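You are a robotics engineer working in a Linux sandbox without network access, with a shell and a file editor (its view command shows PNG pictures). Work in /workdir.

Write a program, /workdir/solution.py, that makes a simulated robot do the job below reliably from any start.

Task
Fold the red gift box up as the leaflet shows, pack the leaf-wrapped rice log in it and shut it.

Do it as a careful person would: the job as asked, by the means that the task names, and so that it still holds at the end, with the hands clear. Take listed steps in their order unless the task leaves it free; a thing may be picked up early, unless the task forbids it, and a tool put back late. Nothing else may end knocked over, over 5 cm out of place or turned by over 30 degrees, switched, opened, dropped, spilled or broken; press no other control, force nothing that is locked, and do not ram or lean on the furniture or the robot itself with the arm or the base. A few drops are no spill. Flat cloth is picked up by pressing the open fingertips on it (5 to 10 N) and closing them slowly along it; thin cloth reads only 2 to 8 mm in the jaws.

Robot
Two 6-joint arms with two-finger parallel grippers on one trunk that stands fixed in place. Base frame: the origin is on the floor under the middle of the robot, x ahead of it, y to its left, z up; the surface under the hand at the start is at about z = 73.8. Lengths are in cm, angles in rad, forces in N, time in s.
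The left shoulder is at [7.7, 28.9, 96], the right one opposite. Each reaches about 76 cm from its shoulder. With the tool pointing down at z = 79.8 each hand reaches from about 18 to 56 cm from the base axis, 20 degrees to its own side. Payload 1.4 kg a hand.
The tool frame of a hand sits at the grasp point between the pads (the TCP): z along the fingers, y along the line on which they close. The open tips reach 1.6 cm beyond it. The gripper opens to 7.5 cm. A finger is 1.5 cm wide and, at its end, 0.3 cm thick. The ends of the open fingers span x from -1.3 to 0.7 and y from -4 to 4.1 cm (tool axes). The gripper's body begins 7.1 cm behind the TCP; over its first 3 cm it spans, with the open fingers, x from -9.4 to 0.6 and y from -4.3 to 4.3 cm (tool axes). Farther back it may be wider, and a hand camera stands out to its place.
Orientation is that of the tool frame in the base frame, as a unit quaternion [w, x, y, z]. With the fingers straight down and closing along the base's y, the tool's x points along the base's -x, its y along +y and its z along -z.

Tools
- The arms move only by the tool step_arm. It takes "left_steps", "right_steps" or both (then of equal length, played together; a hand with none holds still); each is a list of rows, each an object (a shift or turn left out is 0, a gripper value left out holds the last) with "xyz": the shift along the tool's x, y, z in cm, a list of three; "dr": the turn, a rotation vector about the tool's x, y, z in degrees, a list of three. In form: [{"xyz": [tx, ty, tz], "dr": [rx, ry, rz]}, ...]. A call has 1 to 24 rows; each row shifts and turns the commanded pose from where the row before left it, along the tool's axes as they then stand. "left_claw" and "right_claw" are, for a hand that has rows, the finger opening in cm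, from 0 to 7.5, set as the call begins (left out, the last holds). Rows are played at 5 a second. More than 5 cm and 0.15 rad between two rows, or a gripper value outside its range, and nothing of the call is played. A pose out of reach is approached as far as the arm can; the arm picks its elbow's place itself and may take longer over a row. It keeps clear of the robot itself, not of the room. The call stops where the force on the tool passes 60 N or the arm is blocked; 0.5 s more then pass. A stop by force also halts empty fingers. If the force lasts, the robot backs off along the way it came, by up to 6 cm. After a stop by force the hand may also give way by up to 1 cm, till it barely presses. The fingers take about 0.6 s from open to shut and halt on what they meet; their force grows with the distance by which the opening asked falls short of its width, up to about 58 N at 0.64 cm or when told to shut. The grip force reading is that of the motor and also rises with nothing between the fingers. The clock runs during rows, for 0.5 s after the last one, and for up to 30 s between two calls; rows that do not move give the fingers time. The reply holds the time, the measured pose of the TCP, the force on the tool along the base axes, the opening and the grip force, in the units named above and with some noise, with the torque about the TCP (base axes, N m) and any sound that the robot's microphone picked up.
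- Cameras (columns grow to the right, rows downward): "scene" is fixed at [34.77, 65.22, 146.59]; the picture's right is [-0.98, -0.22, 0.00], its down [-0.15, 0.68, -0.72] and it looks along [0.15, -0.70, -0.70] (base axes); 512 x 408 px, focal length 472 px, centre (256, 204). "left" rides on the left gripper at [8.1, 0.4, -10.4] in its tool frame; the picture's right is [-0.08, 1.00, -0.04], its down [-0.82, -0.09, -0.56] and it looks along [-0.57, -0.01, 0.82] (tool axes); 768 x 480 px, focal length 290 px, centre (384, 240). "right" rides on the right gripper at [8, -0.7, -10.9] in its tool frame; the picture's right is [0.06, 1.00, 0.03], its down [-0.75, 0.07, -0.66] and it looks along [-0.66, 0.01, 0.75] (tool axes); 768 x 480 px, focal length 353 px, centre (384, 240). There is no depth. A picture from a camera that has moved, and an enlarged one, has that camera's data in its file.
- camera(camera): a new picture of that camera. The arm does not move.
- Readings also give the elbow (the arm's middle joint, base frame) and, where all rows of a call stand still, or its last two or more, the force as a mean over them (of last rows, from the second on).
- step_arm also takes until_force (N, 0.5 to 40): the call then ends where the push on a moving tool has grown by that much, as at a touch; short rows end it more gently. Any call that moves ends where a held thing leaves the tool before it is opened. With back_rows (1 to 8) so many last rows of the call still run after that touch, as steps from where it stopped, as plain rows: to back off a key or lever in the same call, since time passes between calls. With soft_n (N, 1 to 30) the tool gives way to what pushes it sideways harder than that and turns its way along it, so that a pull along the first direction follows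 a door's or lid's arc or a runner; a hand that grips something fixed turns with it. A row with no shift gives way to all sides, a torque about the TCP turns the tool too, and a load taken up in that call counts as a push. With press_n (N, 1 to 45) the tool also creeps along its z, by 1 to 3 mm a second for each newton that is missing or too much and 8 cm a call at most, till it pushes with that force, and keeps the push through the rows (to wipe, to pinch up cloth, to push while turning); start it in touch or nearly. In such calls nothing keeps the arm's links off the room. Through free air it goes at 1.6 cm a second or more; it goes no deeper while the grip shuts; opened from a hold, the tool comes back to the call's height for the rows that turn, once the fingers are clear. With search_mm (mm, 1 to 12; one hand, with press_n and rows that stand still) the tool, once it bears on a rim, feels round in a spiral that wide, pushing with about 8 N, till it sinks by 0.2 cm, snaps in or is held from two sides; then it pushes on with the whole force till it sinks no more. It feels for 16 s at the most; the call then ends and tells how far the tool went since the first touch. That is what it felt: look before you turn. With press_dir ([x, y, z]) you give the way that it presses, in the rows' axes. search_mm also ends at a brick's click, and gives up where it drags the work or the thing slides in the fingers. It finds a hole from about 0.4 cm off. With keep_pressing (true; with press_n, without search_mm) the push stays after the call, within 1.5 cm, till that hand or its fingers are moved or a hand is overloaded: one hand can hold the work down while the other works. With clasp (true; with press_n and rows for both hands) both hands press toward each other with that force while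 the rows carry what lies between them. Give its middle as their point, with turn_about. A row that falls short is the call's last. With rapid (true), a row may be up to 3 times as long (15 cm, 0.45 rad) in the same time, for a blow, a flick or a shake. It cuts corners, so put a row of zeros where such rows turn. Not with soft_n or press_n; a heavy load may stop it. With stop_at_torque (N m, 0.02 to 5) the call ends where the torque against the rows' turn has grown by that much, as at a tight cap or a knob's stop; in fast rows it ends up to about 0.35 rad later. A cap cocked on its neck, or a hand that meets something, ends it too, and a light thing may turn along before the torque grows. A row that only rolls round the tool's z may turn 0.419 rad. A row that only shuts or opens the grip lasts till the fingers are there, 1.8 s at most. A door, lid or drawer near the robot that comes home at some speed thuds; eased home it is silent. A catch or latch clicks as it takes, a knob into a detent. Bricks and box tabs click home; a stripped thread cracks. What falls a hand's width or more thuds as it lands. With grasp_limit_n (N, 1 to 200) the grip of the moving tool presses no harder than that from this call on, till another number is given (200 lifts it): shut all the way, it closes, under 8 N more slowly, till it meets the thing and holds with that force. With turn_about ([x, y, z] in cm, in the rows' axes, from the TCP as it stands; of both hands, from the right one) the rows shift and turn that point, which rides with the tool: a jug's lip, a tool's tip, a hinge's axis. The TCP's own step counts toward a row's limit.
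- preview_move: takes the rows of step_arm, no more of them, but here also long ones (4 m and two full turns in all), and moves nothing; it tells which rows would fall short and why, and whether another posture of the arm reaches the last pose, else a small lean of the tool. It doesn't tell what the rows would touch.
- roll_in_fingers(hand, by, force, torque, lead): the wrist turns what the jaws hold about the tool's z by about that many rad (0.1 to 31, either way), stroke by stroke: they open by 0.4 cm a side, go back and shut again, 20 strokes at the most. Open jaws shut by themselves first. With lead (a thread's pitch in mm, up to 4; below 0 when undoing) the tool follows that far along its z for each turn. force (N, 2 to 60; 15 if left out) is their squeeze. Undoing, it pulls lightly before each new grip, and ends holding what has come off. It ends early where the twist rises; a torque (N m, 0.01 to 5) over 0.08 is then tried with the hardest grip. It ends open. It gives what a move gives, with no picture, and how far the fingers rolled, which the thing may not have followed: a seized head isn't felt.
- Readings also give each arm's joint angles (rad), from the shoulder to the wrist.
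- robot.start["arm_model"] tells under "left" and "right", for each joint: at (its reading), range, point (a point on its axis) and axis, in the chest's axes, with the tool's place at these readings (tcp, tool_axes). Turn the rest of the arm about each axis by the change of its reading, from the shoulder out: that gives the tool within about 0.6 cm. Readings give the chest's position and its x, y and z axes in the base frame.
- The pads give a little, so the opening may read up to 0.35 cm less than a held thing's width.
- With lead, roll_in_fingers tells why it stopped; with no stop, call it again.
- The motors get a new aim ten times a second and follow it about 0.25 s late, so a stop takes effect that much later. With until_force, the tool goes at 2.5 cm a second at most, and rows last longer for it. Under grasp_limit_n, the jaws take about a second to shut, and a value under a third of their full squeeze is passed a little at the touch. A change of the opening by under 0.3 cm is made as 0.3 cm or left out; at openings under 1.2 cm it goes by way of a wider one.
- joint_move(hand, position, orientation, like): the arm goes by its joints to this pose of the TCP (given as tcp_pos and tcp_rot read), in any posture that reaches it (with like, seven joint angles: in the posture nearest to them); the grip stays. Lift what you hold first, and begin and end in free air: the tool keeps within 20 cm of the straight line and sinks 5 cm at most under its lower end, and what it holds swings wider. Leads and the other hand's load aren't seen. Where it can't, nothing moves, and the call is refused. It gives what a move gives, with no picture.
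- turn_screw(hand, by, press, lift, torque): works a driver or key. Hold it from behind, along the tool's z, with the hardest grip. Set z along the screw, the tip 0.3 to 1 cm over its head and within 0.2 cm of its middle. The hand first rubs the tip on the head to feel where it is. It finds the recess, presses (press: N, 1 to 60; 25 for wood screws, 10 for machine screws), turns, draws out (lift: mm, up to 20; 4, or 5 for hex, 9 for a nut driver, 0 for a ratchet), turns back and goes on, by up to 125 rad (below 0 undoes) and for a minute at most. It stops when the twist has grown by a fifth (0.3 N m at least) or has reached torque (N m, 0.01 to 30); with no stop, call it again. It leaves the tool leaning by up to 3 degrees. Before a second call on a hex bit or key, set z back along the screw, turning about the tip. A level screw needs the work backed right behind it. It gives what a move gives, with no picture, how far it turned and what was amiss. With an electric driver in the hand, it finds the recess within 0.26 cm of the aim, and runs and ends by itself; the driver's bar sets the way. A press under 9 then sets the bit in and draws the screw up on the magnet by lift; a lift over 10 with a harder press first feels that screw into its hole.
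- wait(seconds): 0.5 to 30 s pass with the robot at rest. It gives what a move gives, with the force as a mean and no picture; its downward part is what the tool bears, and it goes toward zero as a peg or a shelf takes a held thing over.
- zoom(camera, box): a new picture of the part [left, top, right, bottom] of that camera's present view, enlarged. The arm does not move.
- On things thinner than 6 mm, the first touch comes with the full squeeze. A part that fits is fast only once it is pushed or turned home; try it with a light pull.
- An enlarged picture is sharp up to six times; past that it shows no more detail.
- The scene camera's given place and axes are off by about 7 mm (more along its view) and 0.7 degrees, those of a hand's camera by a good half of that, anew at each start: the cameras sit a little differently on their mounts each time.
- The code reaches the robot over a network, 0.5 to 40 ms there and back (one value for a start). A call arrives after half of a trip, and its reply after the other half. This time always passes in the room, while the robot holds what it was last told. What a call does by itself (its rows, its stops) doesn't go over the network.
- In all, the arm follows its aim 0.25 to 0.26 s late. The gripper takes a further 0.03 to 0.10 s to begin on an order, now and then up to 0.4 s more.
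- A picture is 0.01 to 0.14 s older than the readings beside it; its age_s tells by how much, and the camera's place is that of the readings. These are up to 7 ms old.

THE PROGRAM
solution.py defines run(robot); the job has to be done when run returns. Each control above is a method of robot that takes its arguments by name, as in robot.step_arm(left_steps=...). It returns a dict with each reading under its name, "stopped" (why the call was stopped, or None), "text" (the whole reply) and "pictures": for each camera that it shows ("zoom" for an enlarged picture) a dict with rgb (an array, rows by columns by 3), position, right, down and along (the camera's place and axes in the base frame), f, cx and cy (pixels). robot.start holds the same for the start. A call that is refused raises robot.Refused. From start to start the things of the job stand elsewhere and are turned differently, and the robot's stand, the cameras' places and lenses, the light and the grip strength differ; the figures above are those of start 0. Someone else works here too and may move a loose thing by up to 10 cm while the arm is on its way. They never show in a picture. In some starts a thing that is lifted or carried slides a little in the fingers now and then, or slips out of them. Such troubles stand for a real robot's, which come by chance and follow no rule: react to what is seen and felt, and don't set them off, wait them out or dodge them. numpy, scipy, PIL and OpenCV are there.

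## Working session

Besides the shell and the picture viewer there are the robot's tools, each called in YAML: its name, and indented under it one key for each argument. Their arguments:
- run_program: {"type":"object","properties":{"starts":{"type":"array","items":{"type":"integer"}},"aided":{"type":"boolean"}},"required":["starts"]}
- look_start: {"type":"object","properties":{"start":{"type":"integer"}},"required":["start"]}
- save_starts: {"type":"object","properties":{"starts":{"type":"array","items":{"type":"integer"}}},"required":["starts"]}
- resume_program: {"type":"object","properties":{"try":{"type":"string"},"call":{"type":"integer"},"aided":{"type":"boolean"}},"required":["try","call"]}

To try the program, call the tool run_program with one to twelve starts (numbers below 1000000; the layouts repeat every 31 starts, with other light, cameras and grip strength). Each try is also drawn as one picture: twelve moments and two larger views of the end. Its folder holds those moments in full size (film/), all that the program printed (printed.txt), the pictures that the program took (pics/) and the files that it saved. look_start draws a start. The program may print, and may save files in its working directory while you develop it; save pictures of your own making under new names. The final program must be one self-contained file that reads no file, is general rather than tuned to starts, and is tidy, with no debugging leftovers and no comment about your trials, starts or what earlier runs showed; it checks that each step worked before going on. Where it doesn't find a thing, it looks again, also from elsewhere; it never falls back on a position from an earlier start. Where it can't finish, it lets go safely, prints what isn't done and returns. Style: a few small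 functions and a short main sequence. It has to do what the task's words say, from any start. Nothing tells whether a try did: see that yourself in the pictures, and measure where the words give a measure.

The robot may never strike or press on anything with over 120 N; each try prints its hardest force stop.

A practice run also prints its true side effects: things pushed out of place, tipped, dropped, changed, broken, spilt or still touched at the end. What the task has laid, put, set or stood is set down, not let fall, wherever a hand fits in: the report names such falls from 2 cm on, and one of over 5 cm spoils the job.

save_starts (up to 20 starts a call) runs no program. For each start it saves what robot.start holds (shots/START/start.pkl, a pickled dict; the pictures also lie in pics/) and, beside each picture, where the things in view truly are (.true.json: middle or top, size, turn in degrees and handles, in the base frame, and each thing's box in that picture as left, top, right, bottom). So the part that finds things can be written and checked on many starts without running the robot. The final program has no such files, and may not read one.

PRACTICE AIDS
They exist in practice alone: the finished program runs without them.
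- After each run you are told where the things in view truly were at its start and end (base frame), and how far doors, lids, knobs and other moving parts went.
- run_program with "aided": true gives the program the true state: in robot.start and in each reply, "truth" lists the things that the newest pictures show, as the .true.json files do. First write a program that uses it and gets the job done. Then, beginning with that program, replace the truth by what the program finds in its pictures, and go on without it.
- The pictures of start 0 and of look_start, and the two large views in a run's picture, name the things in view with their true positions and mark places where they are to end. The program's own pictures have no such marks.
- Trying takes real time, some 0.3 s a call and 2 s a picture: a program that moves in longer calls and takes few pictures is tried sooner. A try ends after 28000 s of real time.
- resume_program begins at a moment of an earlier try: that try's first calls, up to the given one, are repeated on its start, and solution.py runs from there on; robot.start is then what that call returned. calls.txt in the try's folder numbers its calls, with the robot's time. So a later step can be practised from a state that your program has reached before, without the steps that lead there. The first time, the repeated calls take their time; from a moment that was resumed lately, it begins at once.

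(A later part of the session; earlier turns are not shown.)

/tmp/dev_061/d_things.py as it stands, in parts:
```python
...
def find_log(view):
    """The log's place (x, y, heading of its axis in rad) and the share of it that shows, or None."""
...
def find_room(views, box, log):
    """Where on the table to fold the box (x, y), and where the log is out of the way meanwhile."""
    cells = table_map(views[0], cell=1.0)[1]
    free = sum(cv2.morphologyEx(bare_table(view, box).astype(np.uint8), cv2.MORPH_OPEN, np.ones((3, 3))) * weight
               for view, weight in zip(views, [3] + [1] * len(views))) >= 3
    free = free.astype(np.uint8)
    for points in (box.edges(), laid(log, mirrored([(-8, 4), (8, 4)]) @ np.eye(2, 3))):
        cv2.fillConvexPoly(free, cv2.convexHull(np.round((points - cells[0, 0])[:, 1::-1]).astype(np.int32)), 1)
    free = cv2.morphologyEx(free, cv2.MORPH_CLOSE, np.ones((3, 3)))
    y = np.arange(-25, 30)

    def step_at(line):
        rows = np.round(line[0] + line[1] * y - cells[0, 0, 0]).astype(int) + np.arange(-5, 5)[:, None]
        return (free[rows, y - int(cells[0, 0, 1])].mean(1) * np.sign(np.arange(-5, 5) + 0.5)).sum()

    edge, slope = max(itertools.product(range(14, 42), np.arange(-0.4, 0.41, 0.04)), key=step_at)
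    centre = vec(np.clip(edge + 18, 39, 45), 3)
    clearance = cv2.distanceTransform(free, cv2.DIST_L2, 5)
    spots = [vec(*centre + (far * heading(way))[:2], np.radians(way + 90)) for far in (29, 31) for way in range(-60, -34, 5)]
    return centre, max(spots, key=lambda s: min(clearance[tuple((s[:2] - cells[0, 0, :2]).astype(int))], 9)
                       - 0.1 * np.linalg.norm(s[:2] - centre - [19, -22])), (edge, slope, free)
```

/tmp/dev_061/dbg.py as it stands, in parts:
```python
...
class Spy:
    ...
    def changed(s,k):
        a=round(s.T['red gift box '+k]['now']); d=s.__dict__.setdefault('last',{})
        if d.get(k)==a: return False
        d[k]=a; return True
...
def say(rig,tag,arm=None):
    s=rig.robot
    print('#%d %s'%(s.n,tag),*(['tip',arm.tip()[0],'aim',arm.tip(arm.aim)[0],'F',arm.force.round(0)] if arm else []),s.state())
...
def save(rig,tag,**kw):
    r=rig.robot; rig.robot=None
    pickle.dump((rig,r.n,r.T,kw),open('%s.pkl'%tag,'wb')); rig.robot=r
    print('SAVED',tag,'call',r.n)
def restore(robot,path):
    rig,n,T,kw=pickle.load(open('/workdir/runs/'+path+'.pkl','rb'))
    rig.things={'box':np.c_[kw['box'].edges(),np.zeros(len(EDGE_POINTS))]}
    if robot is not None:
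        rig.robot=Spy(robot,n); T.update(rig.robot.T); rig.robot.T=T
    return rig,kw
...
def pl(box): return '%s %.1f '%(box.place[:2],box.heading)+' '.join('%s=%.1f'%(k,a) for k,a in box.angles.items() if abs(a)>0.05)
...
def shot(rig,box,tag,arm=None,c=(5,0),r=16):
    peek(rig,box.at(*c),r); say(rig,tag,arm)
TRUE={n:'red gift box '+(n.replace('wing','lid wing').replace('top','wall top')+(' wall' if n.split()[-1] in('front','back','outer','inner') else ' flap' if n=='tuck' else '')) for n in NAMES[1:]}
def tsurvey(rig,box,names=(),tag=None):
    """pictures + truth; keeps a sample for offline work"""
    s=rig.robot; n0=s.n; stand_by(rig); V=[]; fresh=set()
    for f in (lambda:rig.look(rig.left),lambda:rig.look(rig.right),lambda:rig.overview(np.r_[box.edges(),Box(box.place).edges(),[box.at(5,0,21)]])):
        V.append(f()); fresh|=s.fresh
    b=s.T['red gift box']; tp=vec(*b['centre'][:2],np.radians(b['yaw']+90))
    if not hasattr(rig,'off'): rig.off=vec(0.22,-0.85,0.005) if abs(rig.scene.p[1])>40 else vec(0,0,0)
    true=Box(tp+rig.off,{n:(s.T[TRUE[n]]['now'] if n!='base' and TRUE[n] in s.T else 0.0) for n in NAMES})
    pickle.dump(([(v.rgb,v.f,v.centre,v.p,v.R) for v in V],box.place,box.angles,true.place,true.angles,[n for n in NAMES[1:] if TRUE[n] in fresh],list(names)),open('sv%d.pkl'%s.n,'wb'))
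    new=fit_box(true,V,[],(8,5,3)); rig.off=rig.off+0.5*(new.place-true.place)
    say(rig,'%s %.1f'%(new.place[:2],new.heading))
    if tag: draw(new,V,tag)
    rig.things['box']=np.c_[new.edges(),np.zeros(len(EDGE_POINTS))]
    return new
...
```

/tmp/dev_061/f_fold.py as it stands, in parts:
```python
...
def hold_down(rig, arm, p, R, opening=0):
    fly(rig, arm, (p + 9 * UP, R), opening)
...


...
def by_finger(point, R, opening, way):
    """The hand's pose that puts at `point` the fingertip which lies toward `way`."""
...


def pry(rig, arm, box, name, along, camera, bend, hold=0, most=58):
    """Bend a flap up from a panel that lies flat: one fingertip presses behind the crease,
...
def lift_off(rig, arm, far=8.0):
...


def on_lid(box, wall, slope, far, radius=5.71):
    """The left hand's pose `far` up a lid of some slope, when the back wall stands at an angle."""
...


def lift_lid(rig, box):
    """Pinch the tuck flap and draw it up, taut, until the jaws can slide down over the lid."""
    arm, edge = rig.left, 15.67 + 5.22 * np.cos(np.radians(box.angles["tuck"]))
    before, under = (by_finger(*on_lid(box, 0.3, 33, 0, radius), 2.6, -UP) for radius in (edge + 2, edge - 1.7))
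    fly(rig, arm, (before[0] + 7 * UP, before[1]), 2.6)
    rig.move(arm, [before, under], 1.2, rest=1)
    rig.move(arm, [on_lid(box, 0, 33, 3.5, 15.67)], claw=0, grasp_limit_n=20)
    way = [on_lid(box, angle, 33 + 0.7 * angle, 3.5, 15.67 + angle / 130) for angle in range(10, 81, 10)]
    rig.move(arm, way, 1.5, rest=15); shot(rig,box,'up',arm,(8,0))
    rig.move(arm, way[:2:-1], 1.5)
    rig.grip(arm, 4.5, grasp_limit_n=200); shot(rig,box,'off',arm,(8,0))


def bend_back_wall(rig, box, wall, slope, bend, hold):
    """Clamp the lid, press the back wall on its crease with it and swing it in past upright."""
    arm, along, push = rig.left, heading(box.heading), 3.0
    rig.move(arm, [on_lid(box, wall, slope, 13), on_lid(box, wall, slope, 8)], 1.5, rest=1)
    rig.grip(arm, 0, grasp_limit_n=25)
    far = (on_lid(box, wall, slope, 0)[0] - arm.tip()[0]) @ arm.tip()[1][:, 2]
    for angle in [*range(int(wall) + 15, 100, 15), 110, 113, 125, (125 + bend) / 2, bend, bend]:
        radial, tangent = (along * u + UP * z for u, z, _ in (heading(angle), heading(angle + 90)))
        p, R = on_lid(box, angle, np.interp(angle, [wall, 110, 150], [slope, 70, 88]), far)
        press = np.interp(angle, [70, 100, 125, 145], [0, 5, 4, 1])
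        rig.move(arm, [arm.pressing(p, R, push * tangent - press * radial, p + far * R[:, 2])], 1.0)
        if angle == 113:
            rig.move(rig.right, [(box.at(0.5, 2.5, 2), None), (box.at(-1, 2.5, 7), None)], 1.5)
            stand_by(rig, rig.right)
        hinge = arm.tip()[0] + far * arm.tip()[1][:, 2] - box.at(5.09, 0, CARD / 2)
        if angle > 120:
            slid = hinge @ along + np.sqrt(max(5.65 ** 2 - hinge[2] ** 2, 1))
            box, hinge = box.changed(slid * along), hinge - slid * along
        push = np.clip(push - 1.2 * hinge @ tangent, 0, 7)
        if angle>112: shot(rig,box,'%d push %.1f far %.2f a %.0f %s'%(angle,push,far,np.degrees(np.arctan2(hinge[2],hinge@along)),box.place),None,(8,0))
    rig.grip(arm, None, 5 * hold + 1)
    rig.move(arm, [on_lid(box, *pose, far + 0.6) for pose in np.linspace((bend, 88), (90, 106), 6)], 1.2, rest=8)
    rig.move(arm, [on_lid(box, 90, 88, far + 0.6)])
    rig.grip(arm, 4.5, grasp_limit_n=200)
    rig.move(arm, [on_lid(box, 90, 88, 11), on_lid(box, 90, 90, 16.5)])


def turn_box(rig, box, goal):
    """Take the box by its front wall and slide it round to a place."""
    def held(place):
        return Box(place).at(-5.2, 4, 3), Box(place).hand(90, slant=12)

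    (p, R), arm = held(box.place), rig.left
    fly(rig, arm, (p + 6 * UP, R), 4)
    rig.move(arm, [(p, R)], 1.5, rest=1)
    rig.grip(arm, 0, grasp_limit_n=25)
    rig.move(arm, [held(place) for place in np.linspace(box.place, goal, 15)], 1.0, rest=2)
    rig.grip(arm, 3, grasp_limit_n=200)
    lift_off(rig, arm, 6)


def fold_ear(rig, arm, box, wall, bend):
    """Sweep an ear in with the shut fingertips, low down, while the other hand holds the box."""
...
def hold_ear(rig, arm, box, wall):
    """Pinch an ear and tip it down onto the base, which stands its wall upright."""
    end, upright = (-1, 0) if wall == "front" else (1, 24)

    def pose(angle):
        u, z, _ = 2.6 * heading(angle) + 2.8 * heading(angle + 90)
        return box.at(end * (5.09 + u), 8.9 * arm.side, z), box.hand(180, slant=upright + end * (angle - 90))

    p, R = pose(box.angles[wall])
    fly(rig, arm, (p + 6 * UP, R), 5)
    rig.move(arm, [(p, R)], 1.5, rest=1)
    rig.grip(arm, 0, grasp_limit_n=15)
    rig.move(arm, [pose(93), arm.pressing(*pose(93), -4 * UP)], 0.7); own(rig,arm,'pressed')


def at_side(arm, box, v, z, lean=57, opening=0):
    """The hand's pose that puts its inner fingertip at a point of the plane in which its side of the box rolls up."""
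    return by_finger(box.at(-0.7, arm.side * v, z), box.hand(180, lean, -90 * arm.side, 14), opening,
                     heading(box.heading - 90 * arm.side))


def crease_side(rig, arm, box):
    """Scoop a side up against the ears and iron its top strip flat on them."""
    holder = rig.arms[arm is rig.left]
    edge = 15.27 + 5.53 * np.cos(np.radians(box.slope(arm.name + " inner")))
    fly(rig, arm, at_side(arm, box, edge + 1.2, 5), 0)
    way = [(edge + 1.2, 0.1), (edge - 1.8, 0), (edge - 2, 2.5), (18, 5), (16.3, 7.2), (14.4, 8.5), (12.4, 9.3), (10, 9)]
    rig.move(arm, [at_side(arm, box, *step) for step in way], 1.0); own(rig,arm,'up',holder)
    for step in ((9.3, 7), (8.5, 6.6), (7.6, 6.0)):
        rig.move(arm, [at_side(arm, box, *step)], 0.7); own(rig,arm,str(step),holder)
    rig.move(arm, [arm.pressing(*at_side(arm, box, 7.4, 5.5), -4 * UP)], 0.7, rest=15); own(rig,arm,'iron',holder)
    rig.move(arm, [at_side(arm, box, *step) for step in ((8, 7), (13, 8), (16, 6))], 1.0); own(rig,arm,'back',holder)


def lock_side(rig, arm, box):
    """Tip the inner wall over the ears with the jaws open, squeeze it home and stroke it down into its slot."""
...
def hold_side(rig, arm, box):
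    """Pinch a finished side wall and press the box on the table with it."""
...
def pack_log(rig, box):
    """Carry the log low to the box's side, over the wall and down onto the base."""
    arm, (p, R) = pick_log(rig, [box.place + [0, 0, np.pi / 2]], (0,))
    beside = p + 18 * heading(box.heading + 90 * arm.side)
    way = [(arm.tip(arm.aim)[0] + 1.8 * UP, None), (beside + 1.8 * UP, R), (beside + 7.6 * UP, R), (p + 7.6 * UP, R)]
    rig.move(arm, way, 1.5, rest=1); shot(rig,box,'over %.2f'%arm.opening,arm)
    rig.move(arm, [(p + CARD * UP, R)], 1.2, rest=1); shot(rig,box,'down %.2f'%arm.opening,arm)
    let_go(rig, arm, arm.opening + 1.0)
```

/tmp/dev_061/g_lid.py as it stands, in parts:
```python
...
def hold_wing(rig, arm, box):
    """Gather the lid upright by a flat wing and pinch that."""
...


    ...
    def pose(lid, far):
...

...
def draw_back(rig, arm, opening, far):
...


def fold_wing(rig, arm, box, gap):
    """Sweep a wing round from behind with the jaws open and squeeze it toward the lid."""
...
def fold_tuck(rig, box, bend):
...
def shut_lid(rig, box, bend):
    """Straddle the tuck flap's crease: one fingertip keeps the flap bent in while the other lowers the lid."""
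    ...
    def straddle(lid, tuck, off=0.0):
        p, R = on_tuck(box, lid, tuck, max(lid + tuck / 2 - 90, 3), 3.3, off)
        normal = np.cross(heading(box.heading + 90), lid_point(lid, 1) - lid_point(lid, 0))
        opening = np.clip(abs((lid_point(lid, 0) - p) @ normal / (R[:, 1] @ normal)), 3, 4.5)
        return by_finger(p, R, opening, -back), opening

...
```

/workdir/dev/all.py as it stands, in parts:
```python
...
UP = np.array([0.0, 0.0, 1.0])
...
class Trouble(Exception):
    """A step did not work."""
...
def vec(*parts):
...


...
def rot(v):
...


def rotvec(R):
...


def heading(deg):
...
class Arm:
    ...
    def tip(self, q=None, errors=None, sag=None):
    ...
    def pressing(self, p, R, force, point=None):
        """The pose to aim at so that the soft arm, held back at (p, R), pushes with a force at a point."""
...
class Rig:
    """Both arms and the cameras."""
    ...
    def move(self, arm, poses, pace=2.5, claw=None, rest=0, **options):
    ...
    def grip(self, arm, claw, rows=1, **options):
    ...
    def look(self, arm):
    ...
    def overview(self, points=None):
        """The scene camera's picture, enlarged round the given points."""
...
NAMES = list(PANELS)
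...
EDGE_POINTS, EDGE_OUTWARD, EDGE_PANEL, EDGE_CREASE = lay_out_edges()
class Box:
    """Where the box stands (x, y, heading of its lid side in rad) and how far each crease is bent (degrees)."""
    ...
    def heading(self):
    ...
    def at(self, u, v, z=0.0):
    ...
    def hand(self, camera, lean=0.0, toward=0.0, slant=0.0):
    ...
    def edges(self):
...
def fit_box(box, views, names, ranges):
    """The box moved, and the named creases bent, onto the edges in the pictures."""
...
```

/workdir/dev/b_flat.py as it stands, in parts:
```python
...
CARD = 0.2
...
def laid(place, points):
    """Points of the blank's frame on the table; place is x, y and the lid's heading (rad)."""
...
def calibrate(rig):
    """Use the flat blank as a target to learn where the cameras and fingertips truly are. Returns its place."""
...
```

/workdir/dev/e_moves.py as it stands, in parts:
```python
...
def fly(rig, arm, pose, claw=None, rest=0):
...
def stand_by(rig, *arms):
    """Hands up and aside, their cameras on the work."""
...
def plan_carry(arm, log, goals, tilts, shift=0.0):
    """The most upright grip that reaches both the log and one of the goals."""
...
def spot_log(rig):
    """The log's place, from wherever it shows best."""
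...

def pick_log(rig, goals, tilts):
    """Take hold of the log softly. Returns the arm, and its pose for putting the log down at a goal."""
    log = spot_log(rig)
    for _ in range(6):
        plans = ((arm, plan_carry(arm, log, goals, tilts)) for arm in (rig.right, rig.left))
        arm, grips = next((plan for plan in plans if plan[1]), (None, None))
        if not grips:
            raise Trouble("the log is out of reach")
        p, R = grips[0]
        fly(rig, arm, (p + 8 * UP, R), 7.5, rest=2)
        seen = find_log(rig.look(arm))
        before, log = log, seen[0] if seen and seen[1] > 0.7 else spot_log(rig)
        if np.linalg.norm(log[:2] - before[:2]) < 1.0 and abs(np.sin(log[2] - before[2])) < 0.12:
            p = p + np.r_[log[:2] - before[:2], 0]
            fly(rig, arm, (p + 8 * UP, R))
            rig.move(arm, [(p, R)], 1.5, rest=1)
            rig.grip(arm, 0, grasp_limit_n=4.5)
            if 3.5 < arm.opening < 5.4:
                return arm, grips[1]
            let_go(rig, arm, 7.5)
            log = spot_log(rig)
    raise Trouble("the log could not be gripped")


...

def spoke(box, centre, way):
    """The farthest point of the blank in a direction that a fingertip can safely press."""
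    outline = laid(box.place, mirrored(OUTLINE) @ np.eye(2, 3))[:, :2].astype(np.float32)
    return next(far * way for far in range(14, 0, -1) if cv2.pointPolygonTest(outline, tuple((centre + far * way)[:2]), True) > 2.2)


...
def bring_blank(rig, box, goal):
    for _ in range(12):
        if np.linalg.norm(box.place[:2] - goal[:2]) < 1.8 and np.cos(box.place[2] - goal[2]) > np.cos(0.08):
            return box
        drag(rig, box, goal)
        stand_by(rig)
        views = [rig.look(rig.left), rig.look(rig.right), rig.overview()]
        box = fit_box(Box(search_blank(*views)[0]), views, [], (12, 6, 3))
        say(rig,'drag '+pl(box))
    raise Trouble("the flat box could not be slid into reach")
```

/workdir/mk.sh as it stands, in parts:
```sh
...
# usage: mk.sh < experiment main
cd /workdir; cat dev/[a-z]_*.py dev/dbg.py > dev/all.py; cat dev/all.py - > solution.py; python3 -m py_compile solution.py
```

```bash
cd /workdir && for r in 028 049 052; do echo == $r; tail -n 30 runs/${r}_start0/solution.py | sed -n '/^@guarded/,$p'; done; cut -c1-220 runs/028_start0/printed.txt; cut -c1-220 runs/031_start0/printed.txt | head -20; cut -c1-220 runs/037_start0/printed.txt; cut -c1-220 runs/045_start0/printed.txt
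```

```text
== 028
@guarded
def run(robot):
    rig,kw=restore(robot,'019_start%d/b'%(0 if robot.start['time']<140 else 9)); box=kw['box']; L,Rt=rig.arms
    TR={'front':'front wall','tuck':'tuck flap','left inner':'left inner wall','left top':'left wall top'}
    for i,tilt in enumerate((2,2,3)):
        fly(rig,{Rt:(vec(28,-32,19),attitude(180))})
        if box.angles['front']<15: pry(rig,L,box,(-10.78,3.5),180,90,0,tilt)
        if box.angles['tuck']<15: pry(rig,L,box,(25.98,2),0,90,0,tilt,opening=6.7)
        if box.angles['left inner']<15: pry(rig,L,box,(0,20.8),90,0,0,tilt,opening=7.4,top=27)
        V=pictures(rig,box)
        for n in TR: box.angles[n]=rig.robot.T['red gift box '+TR[n]]['now']
        box=fit_box(box,V,list(TR),(20,12,6,3)); say(rig,pl(box)); draw(box,V,'f%d'%i)
        if min(box.angles['front'],box.angles['tuck'])>15: break
    save(rig,'p',box=box,V=V,centre=kw['centre'])
== 049
@guarded
def run(robot):
    rig,kw=restore(robot,'045_start0/e'); box=kw['box']; L,Rt=rig.arms
    hold_ear(rig,Rt,box,'front'); rig.grip(Rt,4,grasp_limit_n=200); lift_off(rig,Rt,6)
    hold_ear(rig,Rt,box,'back')
    own(rig,L,'see'); b=rig.robot.T['red gift box']; box.place=vec(*b['centre'][:2],np.radians(b['yaw']+90))+rig.off
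    save(rig,'h',box=box,centre=kw['centre'])
    roll_side(rig,L,box)
    stand_by(rig,L); rig.grip(Rt,4,grasp_limit_n=200); lift_off(rig,Rt)
    box=tsurvey(rig,box,['left outer','left top','left inner'],'s')
    save(rig,'s',box=box,centre=kw['centre'])
== 052
@guarded
def run(robot):
    rig,kw=restore(robot,'051_start0/h'); box=kw['box']; L,Rt=rig.arms
    roll_side(rig,L,box)
    stand_by(rig,L); rig.grip(Rt,4,grasp_limit_n=200); lift_off(rig,Rt)
    box=tsurvey(rig,box,['left outer','left top','left inner'],'s')
    save(rig,'s',box=box,centre=kw['centre'])
   pry (-10.78, 3.5) 2 4 3.2 |6.04 0.26 t-1.2 z0.29 F6 g3.2 |6.03 0.27 t0.7 z0.26 F14 g2.6 |5.71 0.05 t13.7 z0.27 F13 g5.6 |3.64 -1.00 t41.4 z0.26 F11 g0.1 
   pry (25.98, 2) 2 4 3.2 |4.32 -0.68 t-2.3 z-0.16 F5 g4.6 |4.32 -0.72 t-0.5 z-0.22 F15 g4.1 |4.32 -0.83 t12.9 z0.06 F16 g3.5 |2.91 -2.11 t39.3 z0.14 F11 g0.1 
   pry (0, 20.8) 2 4 3.2 |6.60 -0.46 t-3.3 z0.10 F10 g4.9 |6.58 -0.52 t-0.6 z0.28 F20 g4.2 |6.15 -0.77 t13.9 z0.35 F19 g10.6 |5.44 -1.41 t26.1 z0.39 F12 g3.9 
#140 [46.29  3.71] 92.1 front=6.7 tuck=6.8 left top=-5.7 left inner=16.7 box [46.0, 4.4, 73.9] 92 t0 F=7 tuck=5 iL=11
   pry (-10.78, 3.5) 2 4 3.2 |6.04 0.19 t-1.4 z0.27 F4 g3.3 |5.54 0.10 t0.7 z0.29 F11 g7.5 |5.50 -0.07 t14.6 z0.29 F13 g5.8 |5.17 0.08 t41.7 z0.29 F12 g21.1 
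   pry (25.98, 2) 2 4 3.2 |5.54 -0.05 t-1.8 z-0.17 F6 g4.6 |5.54 -0.16 t-0.6 z-0.22 F14 g3.9 |5.19 -0.37 t13.4 z-0.11 F15 g5.5 |5.04 -1.15 t39.8 z0.14 F11 g2.7 
#161 [46.74  3.74] 95.8 front=19.6 tuck=24.7 left top=-2.9 left inner=13.7 box [46.6, 4.6, 73.9] 95 t0 F=19 tuck=23 iL=11
SAVED p call 161
#170 [44.73  7.81] 95.3 box [44.5, 8.6, 73.9] 95 t0 F=19 tuck=23 iL=11
   pry front 19 143 |5.31 -0.05 t-1.4 F6 g3 |5.12 -0.10 t13.4 F12 g22 |5.05 -0.24 t57.1 F10 g3 |5.05 -0.05 t35.0 F5 g3 
#184 [44.67  8.51] 95.1 box [44.5, 9.4, 73.9] 95 t0 F=43 tuck=23 iL=11
   pry front 43 143 |3.46 -0.08 t-2.1 F5 g2 |0.30 0.32 t10.8 F10 g9 |1.71 -0.78 t56.2 F19 g9 |0.16 0.03 t33.6 F2 g12 
#198 [44.85  8.35] 98.5 box [44.6, 9.3, 73.9] 98 t0 F=73 tuck=23 tL=-1 iL=10 wR=0
   pry front 73 143 |2.66 -1.66 t-2.6 F6 g7 |2.59 -1.90 t13.4 F10 g3 |1.03 -1.65 t56.4 F10 g4 |0.20 -0.76 t37.4 F8 g7 
#212 [44.2  10.19] 95.5 box [44.0, 11.2, 73.9] 95 t0 F=86 tuck=23 eFL=-1 eFR=-1? tL=-1 iL=10 wR=0
SAVED f call 212
#217 (22.6, 0.3) tip [41.57 37.8   0.26] aim [41.56 37.75  0.12] F [-8. -7.  4.] box [44.0, 11.2, 73.9] 95 t0 F=81 tuck=23 eFL=-1 eFR=-1 tL=-1 iL=10? wR=0
#219 (19.3, 0.6) tip [41.79 34.5  -0.07] aim [41.88 34.46  0.2 ] F [ 5.  6. -2.] box [44.0, 11.2, 73.9] 95 t0 F=81 tuck=23 eFL=-1 eFR=-1 tL=-1 iL=10? wR=0
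#221 (18.6, 10) tip [41.85 33.91  2.78] aim [41.97 33.48  3.23] F [ 4.  3. -3.] box [44.0, 11.2, 73.9] 95 t0 F=81 B=4 lid=4 tuck=25 eFL=-1 eFR=-1 tL=-1 iL=10? wR=0
#223 (17.8, 25) tip [42.12 32.06  6.81] aim [42.18 31.31  7.52] F [ 3.  2. -2.] box [44.0, 11.2, 73.9] 95 t0 F=81 B=11 lid=10 tuck=31 eFL=-1 eFR=-1 tL=-1 iL=10? wR=0
#225 (16.5, 45) tip [42.62 27.54 11.31] aim [42.6  26.87 11.67] F [ 6.  6. -3.] box [44.0, 11.2, 73.9] 95 t0 F=81 B=15 lid=35 tuck=35 eFL=-1 eFR=-1 tL=-1 iL=10? wR=0
#227 (14, 60) tip [43.18 22.85 11.8 ] aim [43.05 22.22 12.13] F [ 5.  3. -1.] box [44.0, 11.2, 73.9] 95 t0 F=81 B=13 lid=65 tuck=28 eFL=-1 eFR=-1 tL=-1 iL=10? wR=0
#229 (9, 66) tip [43.84 18.92  8.89] aim [43.36 18.9   8.22] F [-2. -1.  3.] box [44.0, 11.2, 73.9] 95 t0 F=81 B=6 lid=99 tuck=25 eFL=-1 eFR=-1 tL=-1 iL=10? wR=0
#231 (4.5, 72) tip [44.02 16.95  5.46] aim [43.58 16.64  4.28] F [-1.  3.  6.] box [44.0, 11.2, 73.9] 95 t0 F=81 lid=126 tuck=-11 eFL=-1 eFR=-1 tL=-1 iL=10? wR=0
#233 (4.5, 90) tip [44.1  16.16  5.02] aim [43.71 15.25  4.5 ] F [2. 6. 3.] box [44.0, 11.2, 73.9] 95 t0 F=81 lid=134 tuck=-33 eFL=-1 eFR=-1 tL=-1 iL=10? wR=0
#235 (4.5, 110) tip [44.24 15.07  4.28] aim [43.86 13.72  4.23] F [0. 7. 4.] box [44.1, 10.9, 73.9] 95 t0 F=81 B=1 lid=142 tuck=-43 eFL=-1 eFR=-1 tL=-1 iL=10? wR=0
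#241 [43.9   4.02] 110.1 box [43.6, 4.8, 73.9] 110 t0 F=69 lid=78 tuck=-12 eFL=-1 eFR=-1? tL=-1 iL=10
SAVED b call 241
#222 up tip [42.27 18.52 18.76] aim [41.94 17.99 19.64] F [-4.  2. -4.] box [44.1, 11.4, 73.9] 94 t0 F=86 B=76 lid=6 tuck=8 iL=10
#225 off tip [41.24 28.91 13.27] aim [40.89 28.98 13.43] F [ 1. -0.  1.] box [44.0, 11.4, 73.9] 95 t0 F=86 B=36 tuck=18 iL=10
#233 110 push 4.8 far 8.00 r 5.53 a 104 box [44.1, 11.3, 73.9] 95 t0 F=86 B=104 lid=-33 tuck=3 iL=10
#235 111 push 4.9 far 8.00 r 5.53 a 110 box [44.1, 11.3, 73.9] 95 t0 F=86 B=110 lid=-38 tuck=3 iL=10
#239 125 push 4.7 far 8.00 r 5.91 a 127 box [44.2, 10.3, 73.9] 95 t0 F=86 B=119 lid=-43 tuck=3 iL=10?
#241 136 push 4.1 far 8.00 r 6.21 a 141 box [44.2, 10.3, 73.9] 95 t0 F=86 B=135 lid=-54 tuck=3 iL=10?
#243 148 push 4.3 far 8.00 r 6.36 a 147 box [44.2, 10.3, 73.9] 95 t0 F=86 B=141 lid=-55 tuck=3 eBL=-2 eBR=-2 iL=10?
#245 148 push 4.3 far 8.00 r 6.42 a 148 box [44.2, 10.3, 73.9] 95 t0 F=86 B=142 lid=-56 tuck=3 eBL=-4 eBR=-4 iL=10?
#253 [44.18 10.08] 95.6 box [43.9, 10.8, 73.9] 95 t0 F=86 B=77 lid=-25 tuck=13 iL=10
SAVED b call 253
#264 113 push 1.7 far 8.09 a 113 [44.18 10.08  1.67] box [43.9, 10.9, 73.9] 95 t0 F=86 B=115 lid=-45 tuck=4 iL=10?
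#266 125 push 1.8 far 8.09 a 125 [44.14 10.44  1.67] box [43.9, 11.0, 73.9] 96 t0 F=86 B=124 lid=-49 tuck=4 iL=10?
#268 136 push 2.1 far 8.09 a 134 [44.16 10.27  1.67] box [43.9, 11.0, 73.9] 96 t0 F=86 B=135 lid=-55 tuck=4 iL=10?
#270 148 push 2.9 far 8.09 a 141 [44.19  9.96  1.67] box [43.9, 11.0, 73.9] 96 t0 F=86 B=142 lid=-55 tuck=4 eBL=-4 eBR=-4 iL=10?
#272 148 push 3.7 far 8.09 a 142 [44.21  9.74  1.67] box [43.9, 11.0, 73.9] 96 t0 F=86 B=144 lid=-56 tuck=3 eBL=-6 eBR=-6 iL=10?
#281 [44.14  9.75] 95.8 box [43.9, 10.5, 73.9] 95 t0 F=86 B=80 lid=-25 tuck=13 iL=10
#291 [41.92  3.29] 0.4 box [41.9, 4.2, 73.9] 0 t0 F=86 B=78? lid=-26? tuck=13? iL=10
   pry right inner 0 50 |6.28 -0.51 t-1.6 F4 g3 |5.98 -0.47 t13.3 F10 g7 |5.03 -0.27 t34.5 F13 g14 |4.35 0.17 t24.7 F3 g5 
#304 [41.71  3.86] 2.1 box [41.6, 4.8, 73.9] 2 t0 F=86 B=60? lid=-27? tuck=13? iL=10 iR=15
SAVED a call 304
#310 ear tip [38.82 -2.54  1.46] aim [38.12 -2.02  1.3 ] F [-1. -2.  2.] box [41.6, 4.8, 73.9] 2 t0 F=79 B=60 lid=-27 tuck=13? eFR=149 eBR=-2 iL=10 iR=15
#315 ear tip [45.88 -2.01  0.38] aim [46.37 -1.72  1.29] F [ 1. -0. -2.] box [41.7, 4.9, 73.9] 3 t0 F=79 B=57 lid=-27? tuck=13? eFR=86 eBR=133 iL=10 iR=15
#322 [41.82  3.9 ] 3.0 box [41.7, 4.9, 73.9] 3 t0 F=79 B=59? lid=-28? tuck=13? eFR=86 eBR=75? iL=10 iR=15
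#328 ear tip [38.01  9.63  1.29] aim [37.56  9.43  1.3 ] F [-0. -0.  1.] box [41.7, 4.9, 73.9] 3 t0 F=79 B=59 lid=-28 tuck=13? eFL=160 eFR=86 eBL=-2 eBR=75 iL=10 iR=15
#333 ear tip [45.8  10.    1.11] aim [46.    9.87  1.29] F [ 0.  1. -0.] box [41.7, 4.9, 73.9] 3 t0 F=79 B=71 lid=-28 tuck=13? eFL=92 eFR=86 eBL=162 eBR=75 iL=10 iR=15?
#340 [41.74  3.92] 2.9 box [41.7, 4.9, 73.9] 3 t0 F=79 B=71? lid=-28? tuck=13? eFL=92 eFR=86 eBL=93 eBR=75? iL=10 iR=15
SAVED e call 340
```

```bash
cd /workdir && python3 - <<'E'
s=open('dev/e_moves.py').read()
a=s.index('def pick_log'); b=s.index('def spoke')
s=s[:a]+'''def pick_log(rig, plans):
    """Take hold of the log softly, by the first of its plans that works. Returns the arm and its pose at the goal."""
    log = spot_log(rig)
    for _ in range(6):
        arm, grips = next((plan for plan in plans(log) if plan[1]), (None, None))
        if not grips:
            raise Trouble("the log is out of reach")
        p, R = grips[0]
        fly(rig, arm, (p + 8 * UP, R), 7.5, rest=2)
        seen = find_log(rig.look(arm))
        before, log = log, seen[0] if seen and seen[1] > 0.7 else spot_log(rig)
        if np.linalg.norm(log[:2] - before[:2]) < 1.0 and abs(np.sin(log[2] - before[2])) < 0.12:
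            p = p + np.r_[log[:2] - before[:2], 0]
            fly(rig, arm, (p + 8 * UP, R))
            rig.move(arm, [(p, R)], 1.5, rest=1)
            rig.grip(arm, 0, grasp_limit_n=4.5)
            if 3.5 < arm.opening < 5.4:
                return arm, grips[1]
            let_go(rig, arm, 7.5)
            log = spot_log(rig)
    raise Trouble("the log could not be gripped")


def let_go(rig, arm, opening):
    rig.grip(arm, opening, grasp_limit_n=200)
    rig.move(arm, [(arm.tip(arm.aim)[0] + 8 * UP, None)], 1.5)
    stand_by(rig, arm)


def put_log_aside(rig):
    """Move the log to its waiting place; from far off, draw it nearer first."""
    def plans(log):
        goals, tilts = [rig.log_spot + [0, 0, turn] for turn in (0, 0.25, -0.25)], (0, 10, -10, 20, -20)
        yield rig.right, plan_carry(rig.right, log, goals, tilts)
        for shift in (2, 4):
            yield rig.right, plan_carry(rig.right, log, [log - [8, 4, 0]], tilts, shift)
            yield rig.left, plan_carry(rig.left, log, [vec(50, -3, log[2])], tilts, shift)

    for _ in range(5):
        if np.linalg.norm(spot_log(rig)[:2] - rig.log_spot[:2]) < 2.5:
            return
        arm, (p, R) = pick_log(rig, plans)
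        rig.move(arm, [(arm.tip(arm.aim)[0] + 1.8 * UP, None), (p + 1.8 * UP, R), (p, R)], 1.2, rest=1)
        let_go(rig, arm, 6.5)
    raise Trouble("the log could not be put aside")


'''+s[b:]
s=s.replace("        say(rig,'drag '+pl(box))\n","")
open('dev/e_moves.py','w').write(s)

s=open('dev/f_fold.py').read()
a=s.index('def lift_lid'); b=s.index('def turn_box')
s=s[:a]+'''def lift_lid(rig, box):
    """Pinch the tuck flap and draw it up, taut, until the jaws can slide down over the lid."""
    arm, edge = rig.left, 15.67 + 5.22 * np.cos(np.radians(box.angles["tuck"]))
    before, under = (by_finger(*on_lid(box, 0.3, 33, 0, radius), 2.6, -UP) for radius in (edge + 2, edge - 1.7))
    fly(rig, arm, (before[0] + 7 * UP, before[1]), 2.6)
    rig.move(arm, [before, under], 1.2, rest=1)
    rig.move(arm, [on_lid(box, 0, 33, 3.5, 15.67)], claw=0, grasp_limit_n=20)
    way = [on_lid(box, angle, 33 + 0.7 * angle, 3.5, 15.67 + angle / 130) for angle in range(10, 81, 10)]
    rig.move(arm, way, 1.5, rest=15); own(rig,arm,'up',rig.right)
    rig.move(arm, way[:2:-1], 1.5)
    rig.grip(arm, 4.5, grasp_limit_n=200); own(rig,arm,'off',rig.right)


def bend_back_wall(rig, box, wall, slope, bend, hold):
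    """Clamp the lid, press the back wall on its crease with it and swing it in past upright."""
    arm, along, push = rig.left, heading(box.heading), 3.0
    rig.move(arm, [on_lid(box, wall, slope, 13), on_lid(box, wall, slope, 8)], 1.5, rest=1)
    rig.grip(arm, 0, grasp_limit_n=25)
    far = (on_lid(box, wall, slope, 0)[0] - arm.tip()[0]) @ arm.tip()[1][:, 2]
    for angle in [*range(int(wall) + 15, 90, 15), 95, 98, 110, 122, 134, bend, bend]:
        radial, tangent = (along * u + UP * z for u, z, _ in (heading(angle), heading(angle + 90)))
        p, R = on_lid(box, angle, np.interp(angle, [wall, 98, 150], [slope, 76, 128]), far)
        press = np.interp(angle, [70, 95, 125, 145], [0, 6, 4, 1])
        rig.move(arm, [arm.pressing(p, R, push * tangent - press * radial, p + far * R[:, 2])], 1.0)
        if angle == 98:
            rig.move(rig.right, [(box.at(0.5, 2.5, 2), None), (box.at(-1, 2.5, 7), None)], 1.5)
            stand_by(rig, rig.right)
        hinge = arm.tip()[0] + far * arm.tip()[1][:, 2] - box.at(5.09, 0, CARD / 2)
        if angle > 120:
            slid = hinge @ along + np.sqrt(max(5.65 ** 2 - hinge[2] ** 2, 1))
            box, hinge = box.changed(slid * along), hinge - slid * along
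        push = np.clip(push - 1.2 * hinge @ tangent, 0, 7)
        if angle>95: shot(rig,box,'%d push %.1f far %.2f a %.0f %s'%(angle,push,far,np.degrees(np.arctan2(hinge[2],hinge@along)),box.place),None,(8,0))
    rig.grip(arm, None, 5 * hold + 1)
    rig.move(arm, [on_lid(box, *pose, far + 0.3) for pose in np.linspace((bend, bend - 22), (88, 86), 7)], 1.2)
    rig.grip(arm, 4.5, grasp_limit_n=200)
    rig.move(arm, [on_lid(box, 88, 86, 11), on_lid(box, 88, 88, 16.5)])


'''+s[b:]
s=s.replace('''    rig.move(arm, [pose(93), arm.pressing(*pose(93), -4 * UP)], 0.7); own(rig,arm,'pressed')
''','''    rig.move(arm, [pose(93), arm.pressing(*pose(93), -4 * UP)], 0.7); own(rig,arm,'pressed')
    (p, R), axis, crease = arm.tip(), heading(box.heading + 90 * end), box.at(5.09 * end, 8.9 * arm.side, CARD / 2)
    for turn in np.radians(np.arange(0, 12, 1.5)):
        back = rot(axis * turn)
        rig.move(arm, [arm.pressing(crease + back @ (p - crease), back @ R, -4 * UP, crease)])
        if rotvec(arm.tip()[1] @ R.T) @ axis > np.radians(3):
            break
    own(rig,arm,'eased')
''')
s=s.replace('''    arm, (p, R) = pick_log(rig, [box.place + [0, 0, np.pi / 2]], (0,))
''','''    arm, (p, R) = pick_log(rig, lambda log: [(rig.right, plan_carry(rig.right, log, [box.place + [0, 0, np.pi / 2]], (0,)))])
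''')
s=s.replace("arm.pressing(*at_side(arm, box, 7.4, 5.5), -4 * UP)","arm.pressing(*at_side(arm, box, 6.8, 5.5), -5 * UP)")
open('dev/f_fold.py','w').write(s)
s=open('dev/g_lid.py').read()
s=s.replace("(R[:, 1] @ normal)), 3, 4.5)","(R[:, 1] @ normal)), 2.7, 4.5)")
open('dev/g_lid.py','w').write(s)
s=open('dev/d_things.py').read()
s=s.replace(", (edge, slope, free)","")
open('dev/d_things.py','w').write(s)

s=open('dev/dbg.py').read()
s=s[:s.index('def tsurvey')]+'''def true_box(rig):
    s=rig.robot; b=s.T['red gift box']
    return Box(vec(*b['centre'][:2],np.radians(b['yaw']+90)),{n:(s.T[TRUE[n]]['now'] if n!='base' and TRUE[n] in s.T else 0.0) for n in NAMES})
def survey(rig,bends=(),place=None):
    """pictures + truth; keeps a sample for offline work"""
    old=rig.box; box=expect(rig,bends,place)
    s=rig.robot; stand_by(rig); V=[]; fresh=set()
    for f in (lambda:rig.look(rig.left),lambda:rig.look(rig.right),lambda:rig.overview(np.r_[box.edges(),Box(box.place).edges(),[box.at(5,0,21)]])):
        V.append(f()); fresh|=s.fresh
    true=true_box(rig)
    if not hasattr(rig,'off'): rig.off=box.place-true.place; rig.off[2]=(rig.off[2]+np.pi)%(2*np.pi)-np.pi; print('off',rig.off)
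    true.place+=rig.off; true.place[2]=(true.place[2]+np.pi)%(2*np.pi)-np.pi
    pickle.dump(([(v.rgb,v.f,v.centre,v.p,v.R) for v in V],box.place,box.angles,true.place,true.angles,[n for n in NAMES[1:] if TRUE[n] in fresh],list(bends)),open('sv%d.pkl'%s.n,'wb'))
    rig.box=new=fit_box(true,V,[],(8,5,3)); rig.off=rig.off+0.5*(new.place-true.place)
    say(rig,'survey %s %.1f'%(new.place[:2],new.heading))
    rig.things['box']=np.c_[new.edges(),np.zeros(len(EDGE_POINTS))]
    return new
def own(rig,arm,tag,cam=None):
    rig.look(cam or arm); say(rig,tag,arm)
def stages(robot,first=None,last=None):
    if first: rig=restore(robot,first)[0]; names=[f.__name__ for f in STEPS]; todo=STEPS[names.index(first.split('/')[1])+1:]
    else: rig=Rig(Spy(robot)); todo=STEPS
    for step in todo:
        step(rig); save(rig,step.__name__)
        if step.__name__==last: break
    return rig
'''
s=s.replace("    rig.things={'box':np.c_[kw['box'].edges(),np.zeros(len(EDGE_POINTS))]}\n","")
open('dev/dbg.py','w').write(s)
E
cat > dev/h_steps.py <<'E'

# ---------------------------------------------------------------- the steps

def expect(rig, bends=(), place=None):
    """Note what a move should have done to the box, so that the hands keep clear of it."""
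    before = rig.box.edges()
    rig.box = Box(rig.box.place if place is None else place, {**rig.box.angles, **dict(bends)})
    rig.things["box"] = np.pad(np.r_[before, rig.box.edges()], ((0, 0), (0, 1)), constant_values=0.5)
    return rig.box


def until(rig, done, tries, failure):
    """Yields the box as last seen for as long as it isn't done."""
    for _ in range(tries):
        if done(rig.box):
            return
        yield rig.box
    if not done(rig.box):
        raise Trouble(failure)


def set_up(rig):
    box = Box(calibrate(rig))
    rig.centre, rig.log_spot = find_room([rig.overview()] + [s[0] for arm in rig.arms for s in arm.sightings], box, spot_log(rig))
    say(rig,'cal %s %s %s'%(pl(box),rig.centre,rig.log_spot)); print([a.errors for a in rig.arms])
    put_log_aside(rig)
    rig.things["log"] = np.c_[laid(rig.log_spot, [(u, 0, 2) for u in (-4, 0, 4)]), [3] * 3]
    bring_blank(rig, box, vec(rig.centre[0], 6, np.radians(95)))
    rig.box = Box(calibrate(rig)); print([a.errors for a in rig.arms])
    for arm in rig.arms: arm.sightings=[]
    survey(rig)


def raise_front(rig):
    for box in until(rig, lambda box: box.angles["front"] > 82, 10, "the front wall does not stay up"):
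        pry(rig, rig.left, box, "front", -4, 90, 143, hold=4)
        survey(rig, {"front": min(box.angles["front"] + 20, 86)})


def raise_back(rig):
    for box in until(rig, lambda box: box.angles["tuck"] > 15, 6, "the tuck flap could not be lifted"):
        pry(rig, rig.left, box, "tuck", 2, 90, 60, most=42)
        survey(rig, {"tuck": box.angles["tuck"] + 12})
    for box in until(rig, lambda box: box.angles["back"] > 74, 3, "the back wall does not stay up"):
        hold_down(rig, rig.right, box.at(1.5, 2.5), box.hand(90, 24, 0, 20))
        wall, slope = box.angles["back"], box.angles["back"] + box.angles["lid"]
        if slope < 25:
            lift_lid(rig, box)
            wall, slope = 37, 39
        else:
            fly(rig, rig.left, on_lid(box, wall, slope + 2, 18), 4.5)
        bend_back_wall(rig, box, wall, slope, 148, 4)
        survey(rig, {"back": 82, "lid": -8})


def face_front(rig):
    goal = vec(*rig.centre, 0)
    for box in until(rig, lambda box: np.linalg.norm((box.place - goal) * [1, 1, 20]) < 2.5, 4, "the box could not be turned"):
        turn_box(rig, box, goal)
        survey(rig, place=goal)


def fold_ears(rig):
    for arm in rig.arms:
        inner = arm.name + " inner"
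        for box in until(rig, lambda box: box.slope(inner) > 8.5, 6, "a side could not be lifted"):
            pry(rig, arm, box, inner, 1.5 * arm.side, 180, 50, most=35)
            survey(rig, {inner: 12})
    for arm, holder in (rig.arms[::-1], rig.arms):
        ears = {wall: f"{arm.name} {wall} ear" for wall in ("front", "back")}
        for box in until(rig, lambda box: min(box.angles[ear] for ear in ears.values()) > 80, 3, "an ear does not stay in"):
            hold_down(rig, holder, box.at(-1.2, -4.6 * arm.side), box.hand(180, 14, 90 * arm.side, 25))
            for wall, ear in ears.items():
                if box.angles[ear] <= 80:
                    fold_ear(rig, arm, box, wall, 158)
            stand_by(rig, arm)
            lift_off(rig, holder)
            survey(rig, dict.fromkeys(ears.values(), 88))


def locked(box, arm):
    return box.angles[arm.name + " outer"] > 84 and box.slope(arm.name + " inner") > 172


def release(rig, arm):
    rig.grip(arm, 4, grasp_limit_n=200)
    lift_off(rig, arm)


def roll_sides(rig):
    for arm, holder in (rig.arms, rig.arms[::-1]):
        for box in until(rig, lambda box: locked(box, arm), 3, "a side does not lock"):
            if locked(box, holder):
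                hold_side(rig, holder, box)
            else:
                hold_ear(rig, holder, box, "front")
                release(rig, holder)
                hold_ear(rig, holder, box, "back")
            if box.angles[arm.name + " outer"] < 35:
                crease_side(rig, arm, box)
            else:
                fly(rig, arm, at_side(arm, box, 16, 9.3, 55, 5.6), 5.6)
            lock_side(rig, arm, box)
            rolled = {f"{arm.name} {part}": 90 for part in ("outer", "top", "inner")}
            expect(rig, rolled)
            stand_by(rig, arm)
            release(rig, holder)
            survey(rig, rolled)


def pack(rig):
    pack_log(rig, rig.box)
    survey(rig)


def fold_flaps(rig):
    for box in until(rig, lambda box: box.angles["tuck"] > 48, 3, "the tuck flap does not stay bent"):
        hold_wing(rig, rig.right, box)
        expect(rig, {"lid": 0})
        fold_tuck(rig, box, 115)
        draw_back(rig, rig.right, 5, 9)
        survey(rig, {"lid": -5, "tuck": 60})
    for arm in rig.arms:
        wing = arm.name + " wing"
        for box in until(rig, lambda box: box.angles[wing] > 86, 3, "a wing does not stay bent"):
            fold_wing(rig, arm, box, 1.05)
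            survey(rig, {wing: 95})


def shut(rig):
    for box in until(rig, lambda box: box.angles["lid"] > 85, 1, "the lid does not stay shut"):
        shut_lid(rig, box, 129)
        survey(rig, {"lid": 90, "tuck": 92})


STEPS = set_up, raise_front, raise_back, face_front, fold_ears, roll_sides, pack, fold_flaps, shut
E
cat > /tmp/main.py <<'E'
@guarded
def run(robot): stages(robot)
E
./mk.sh < /tmp/main.py
```

```text
(no output)
```

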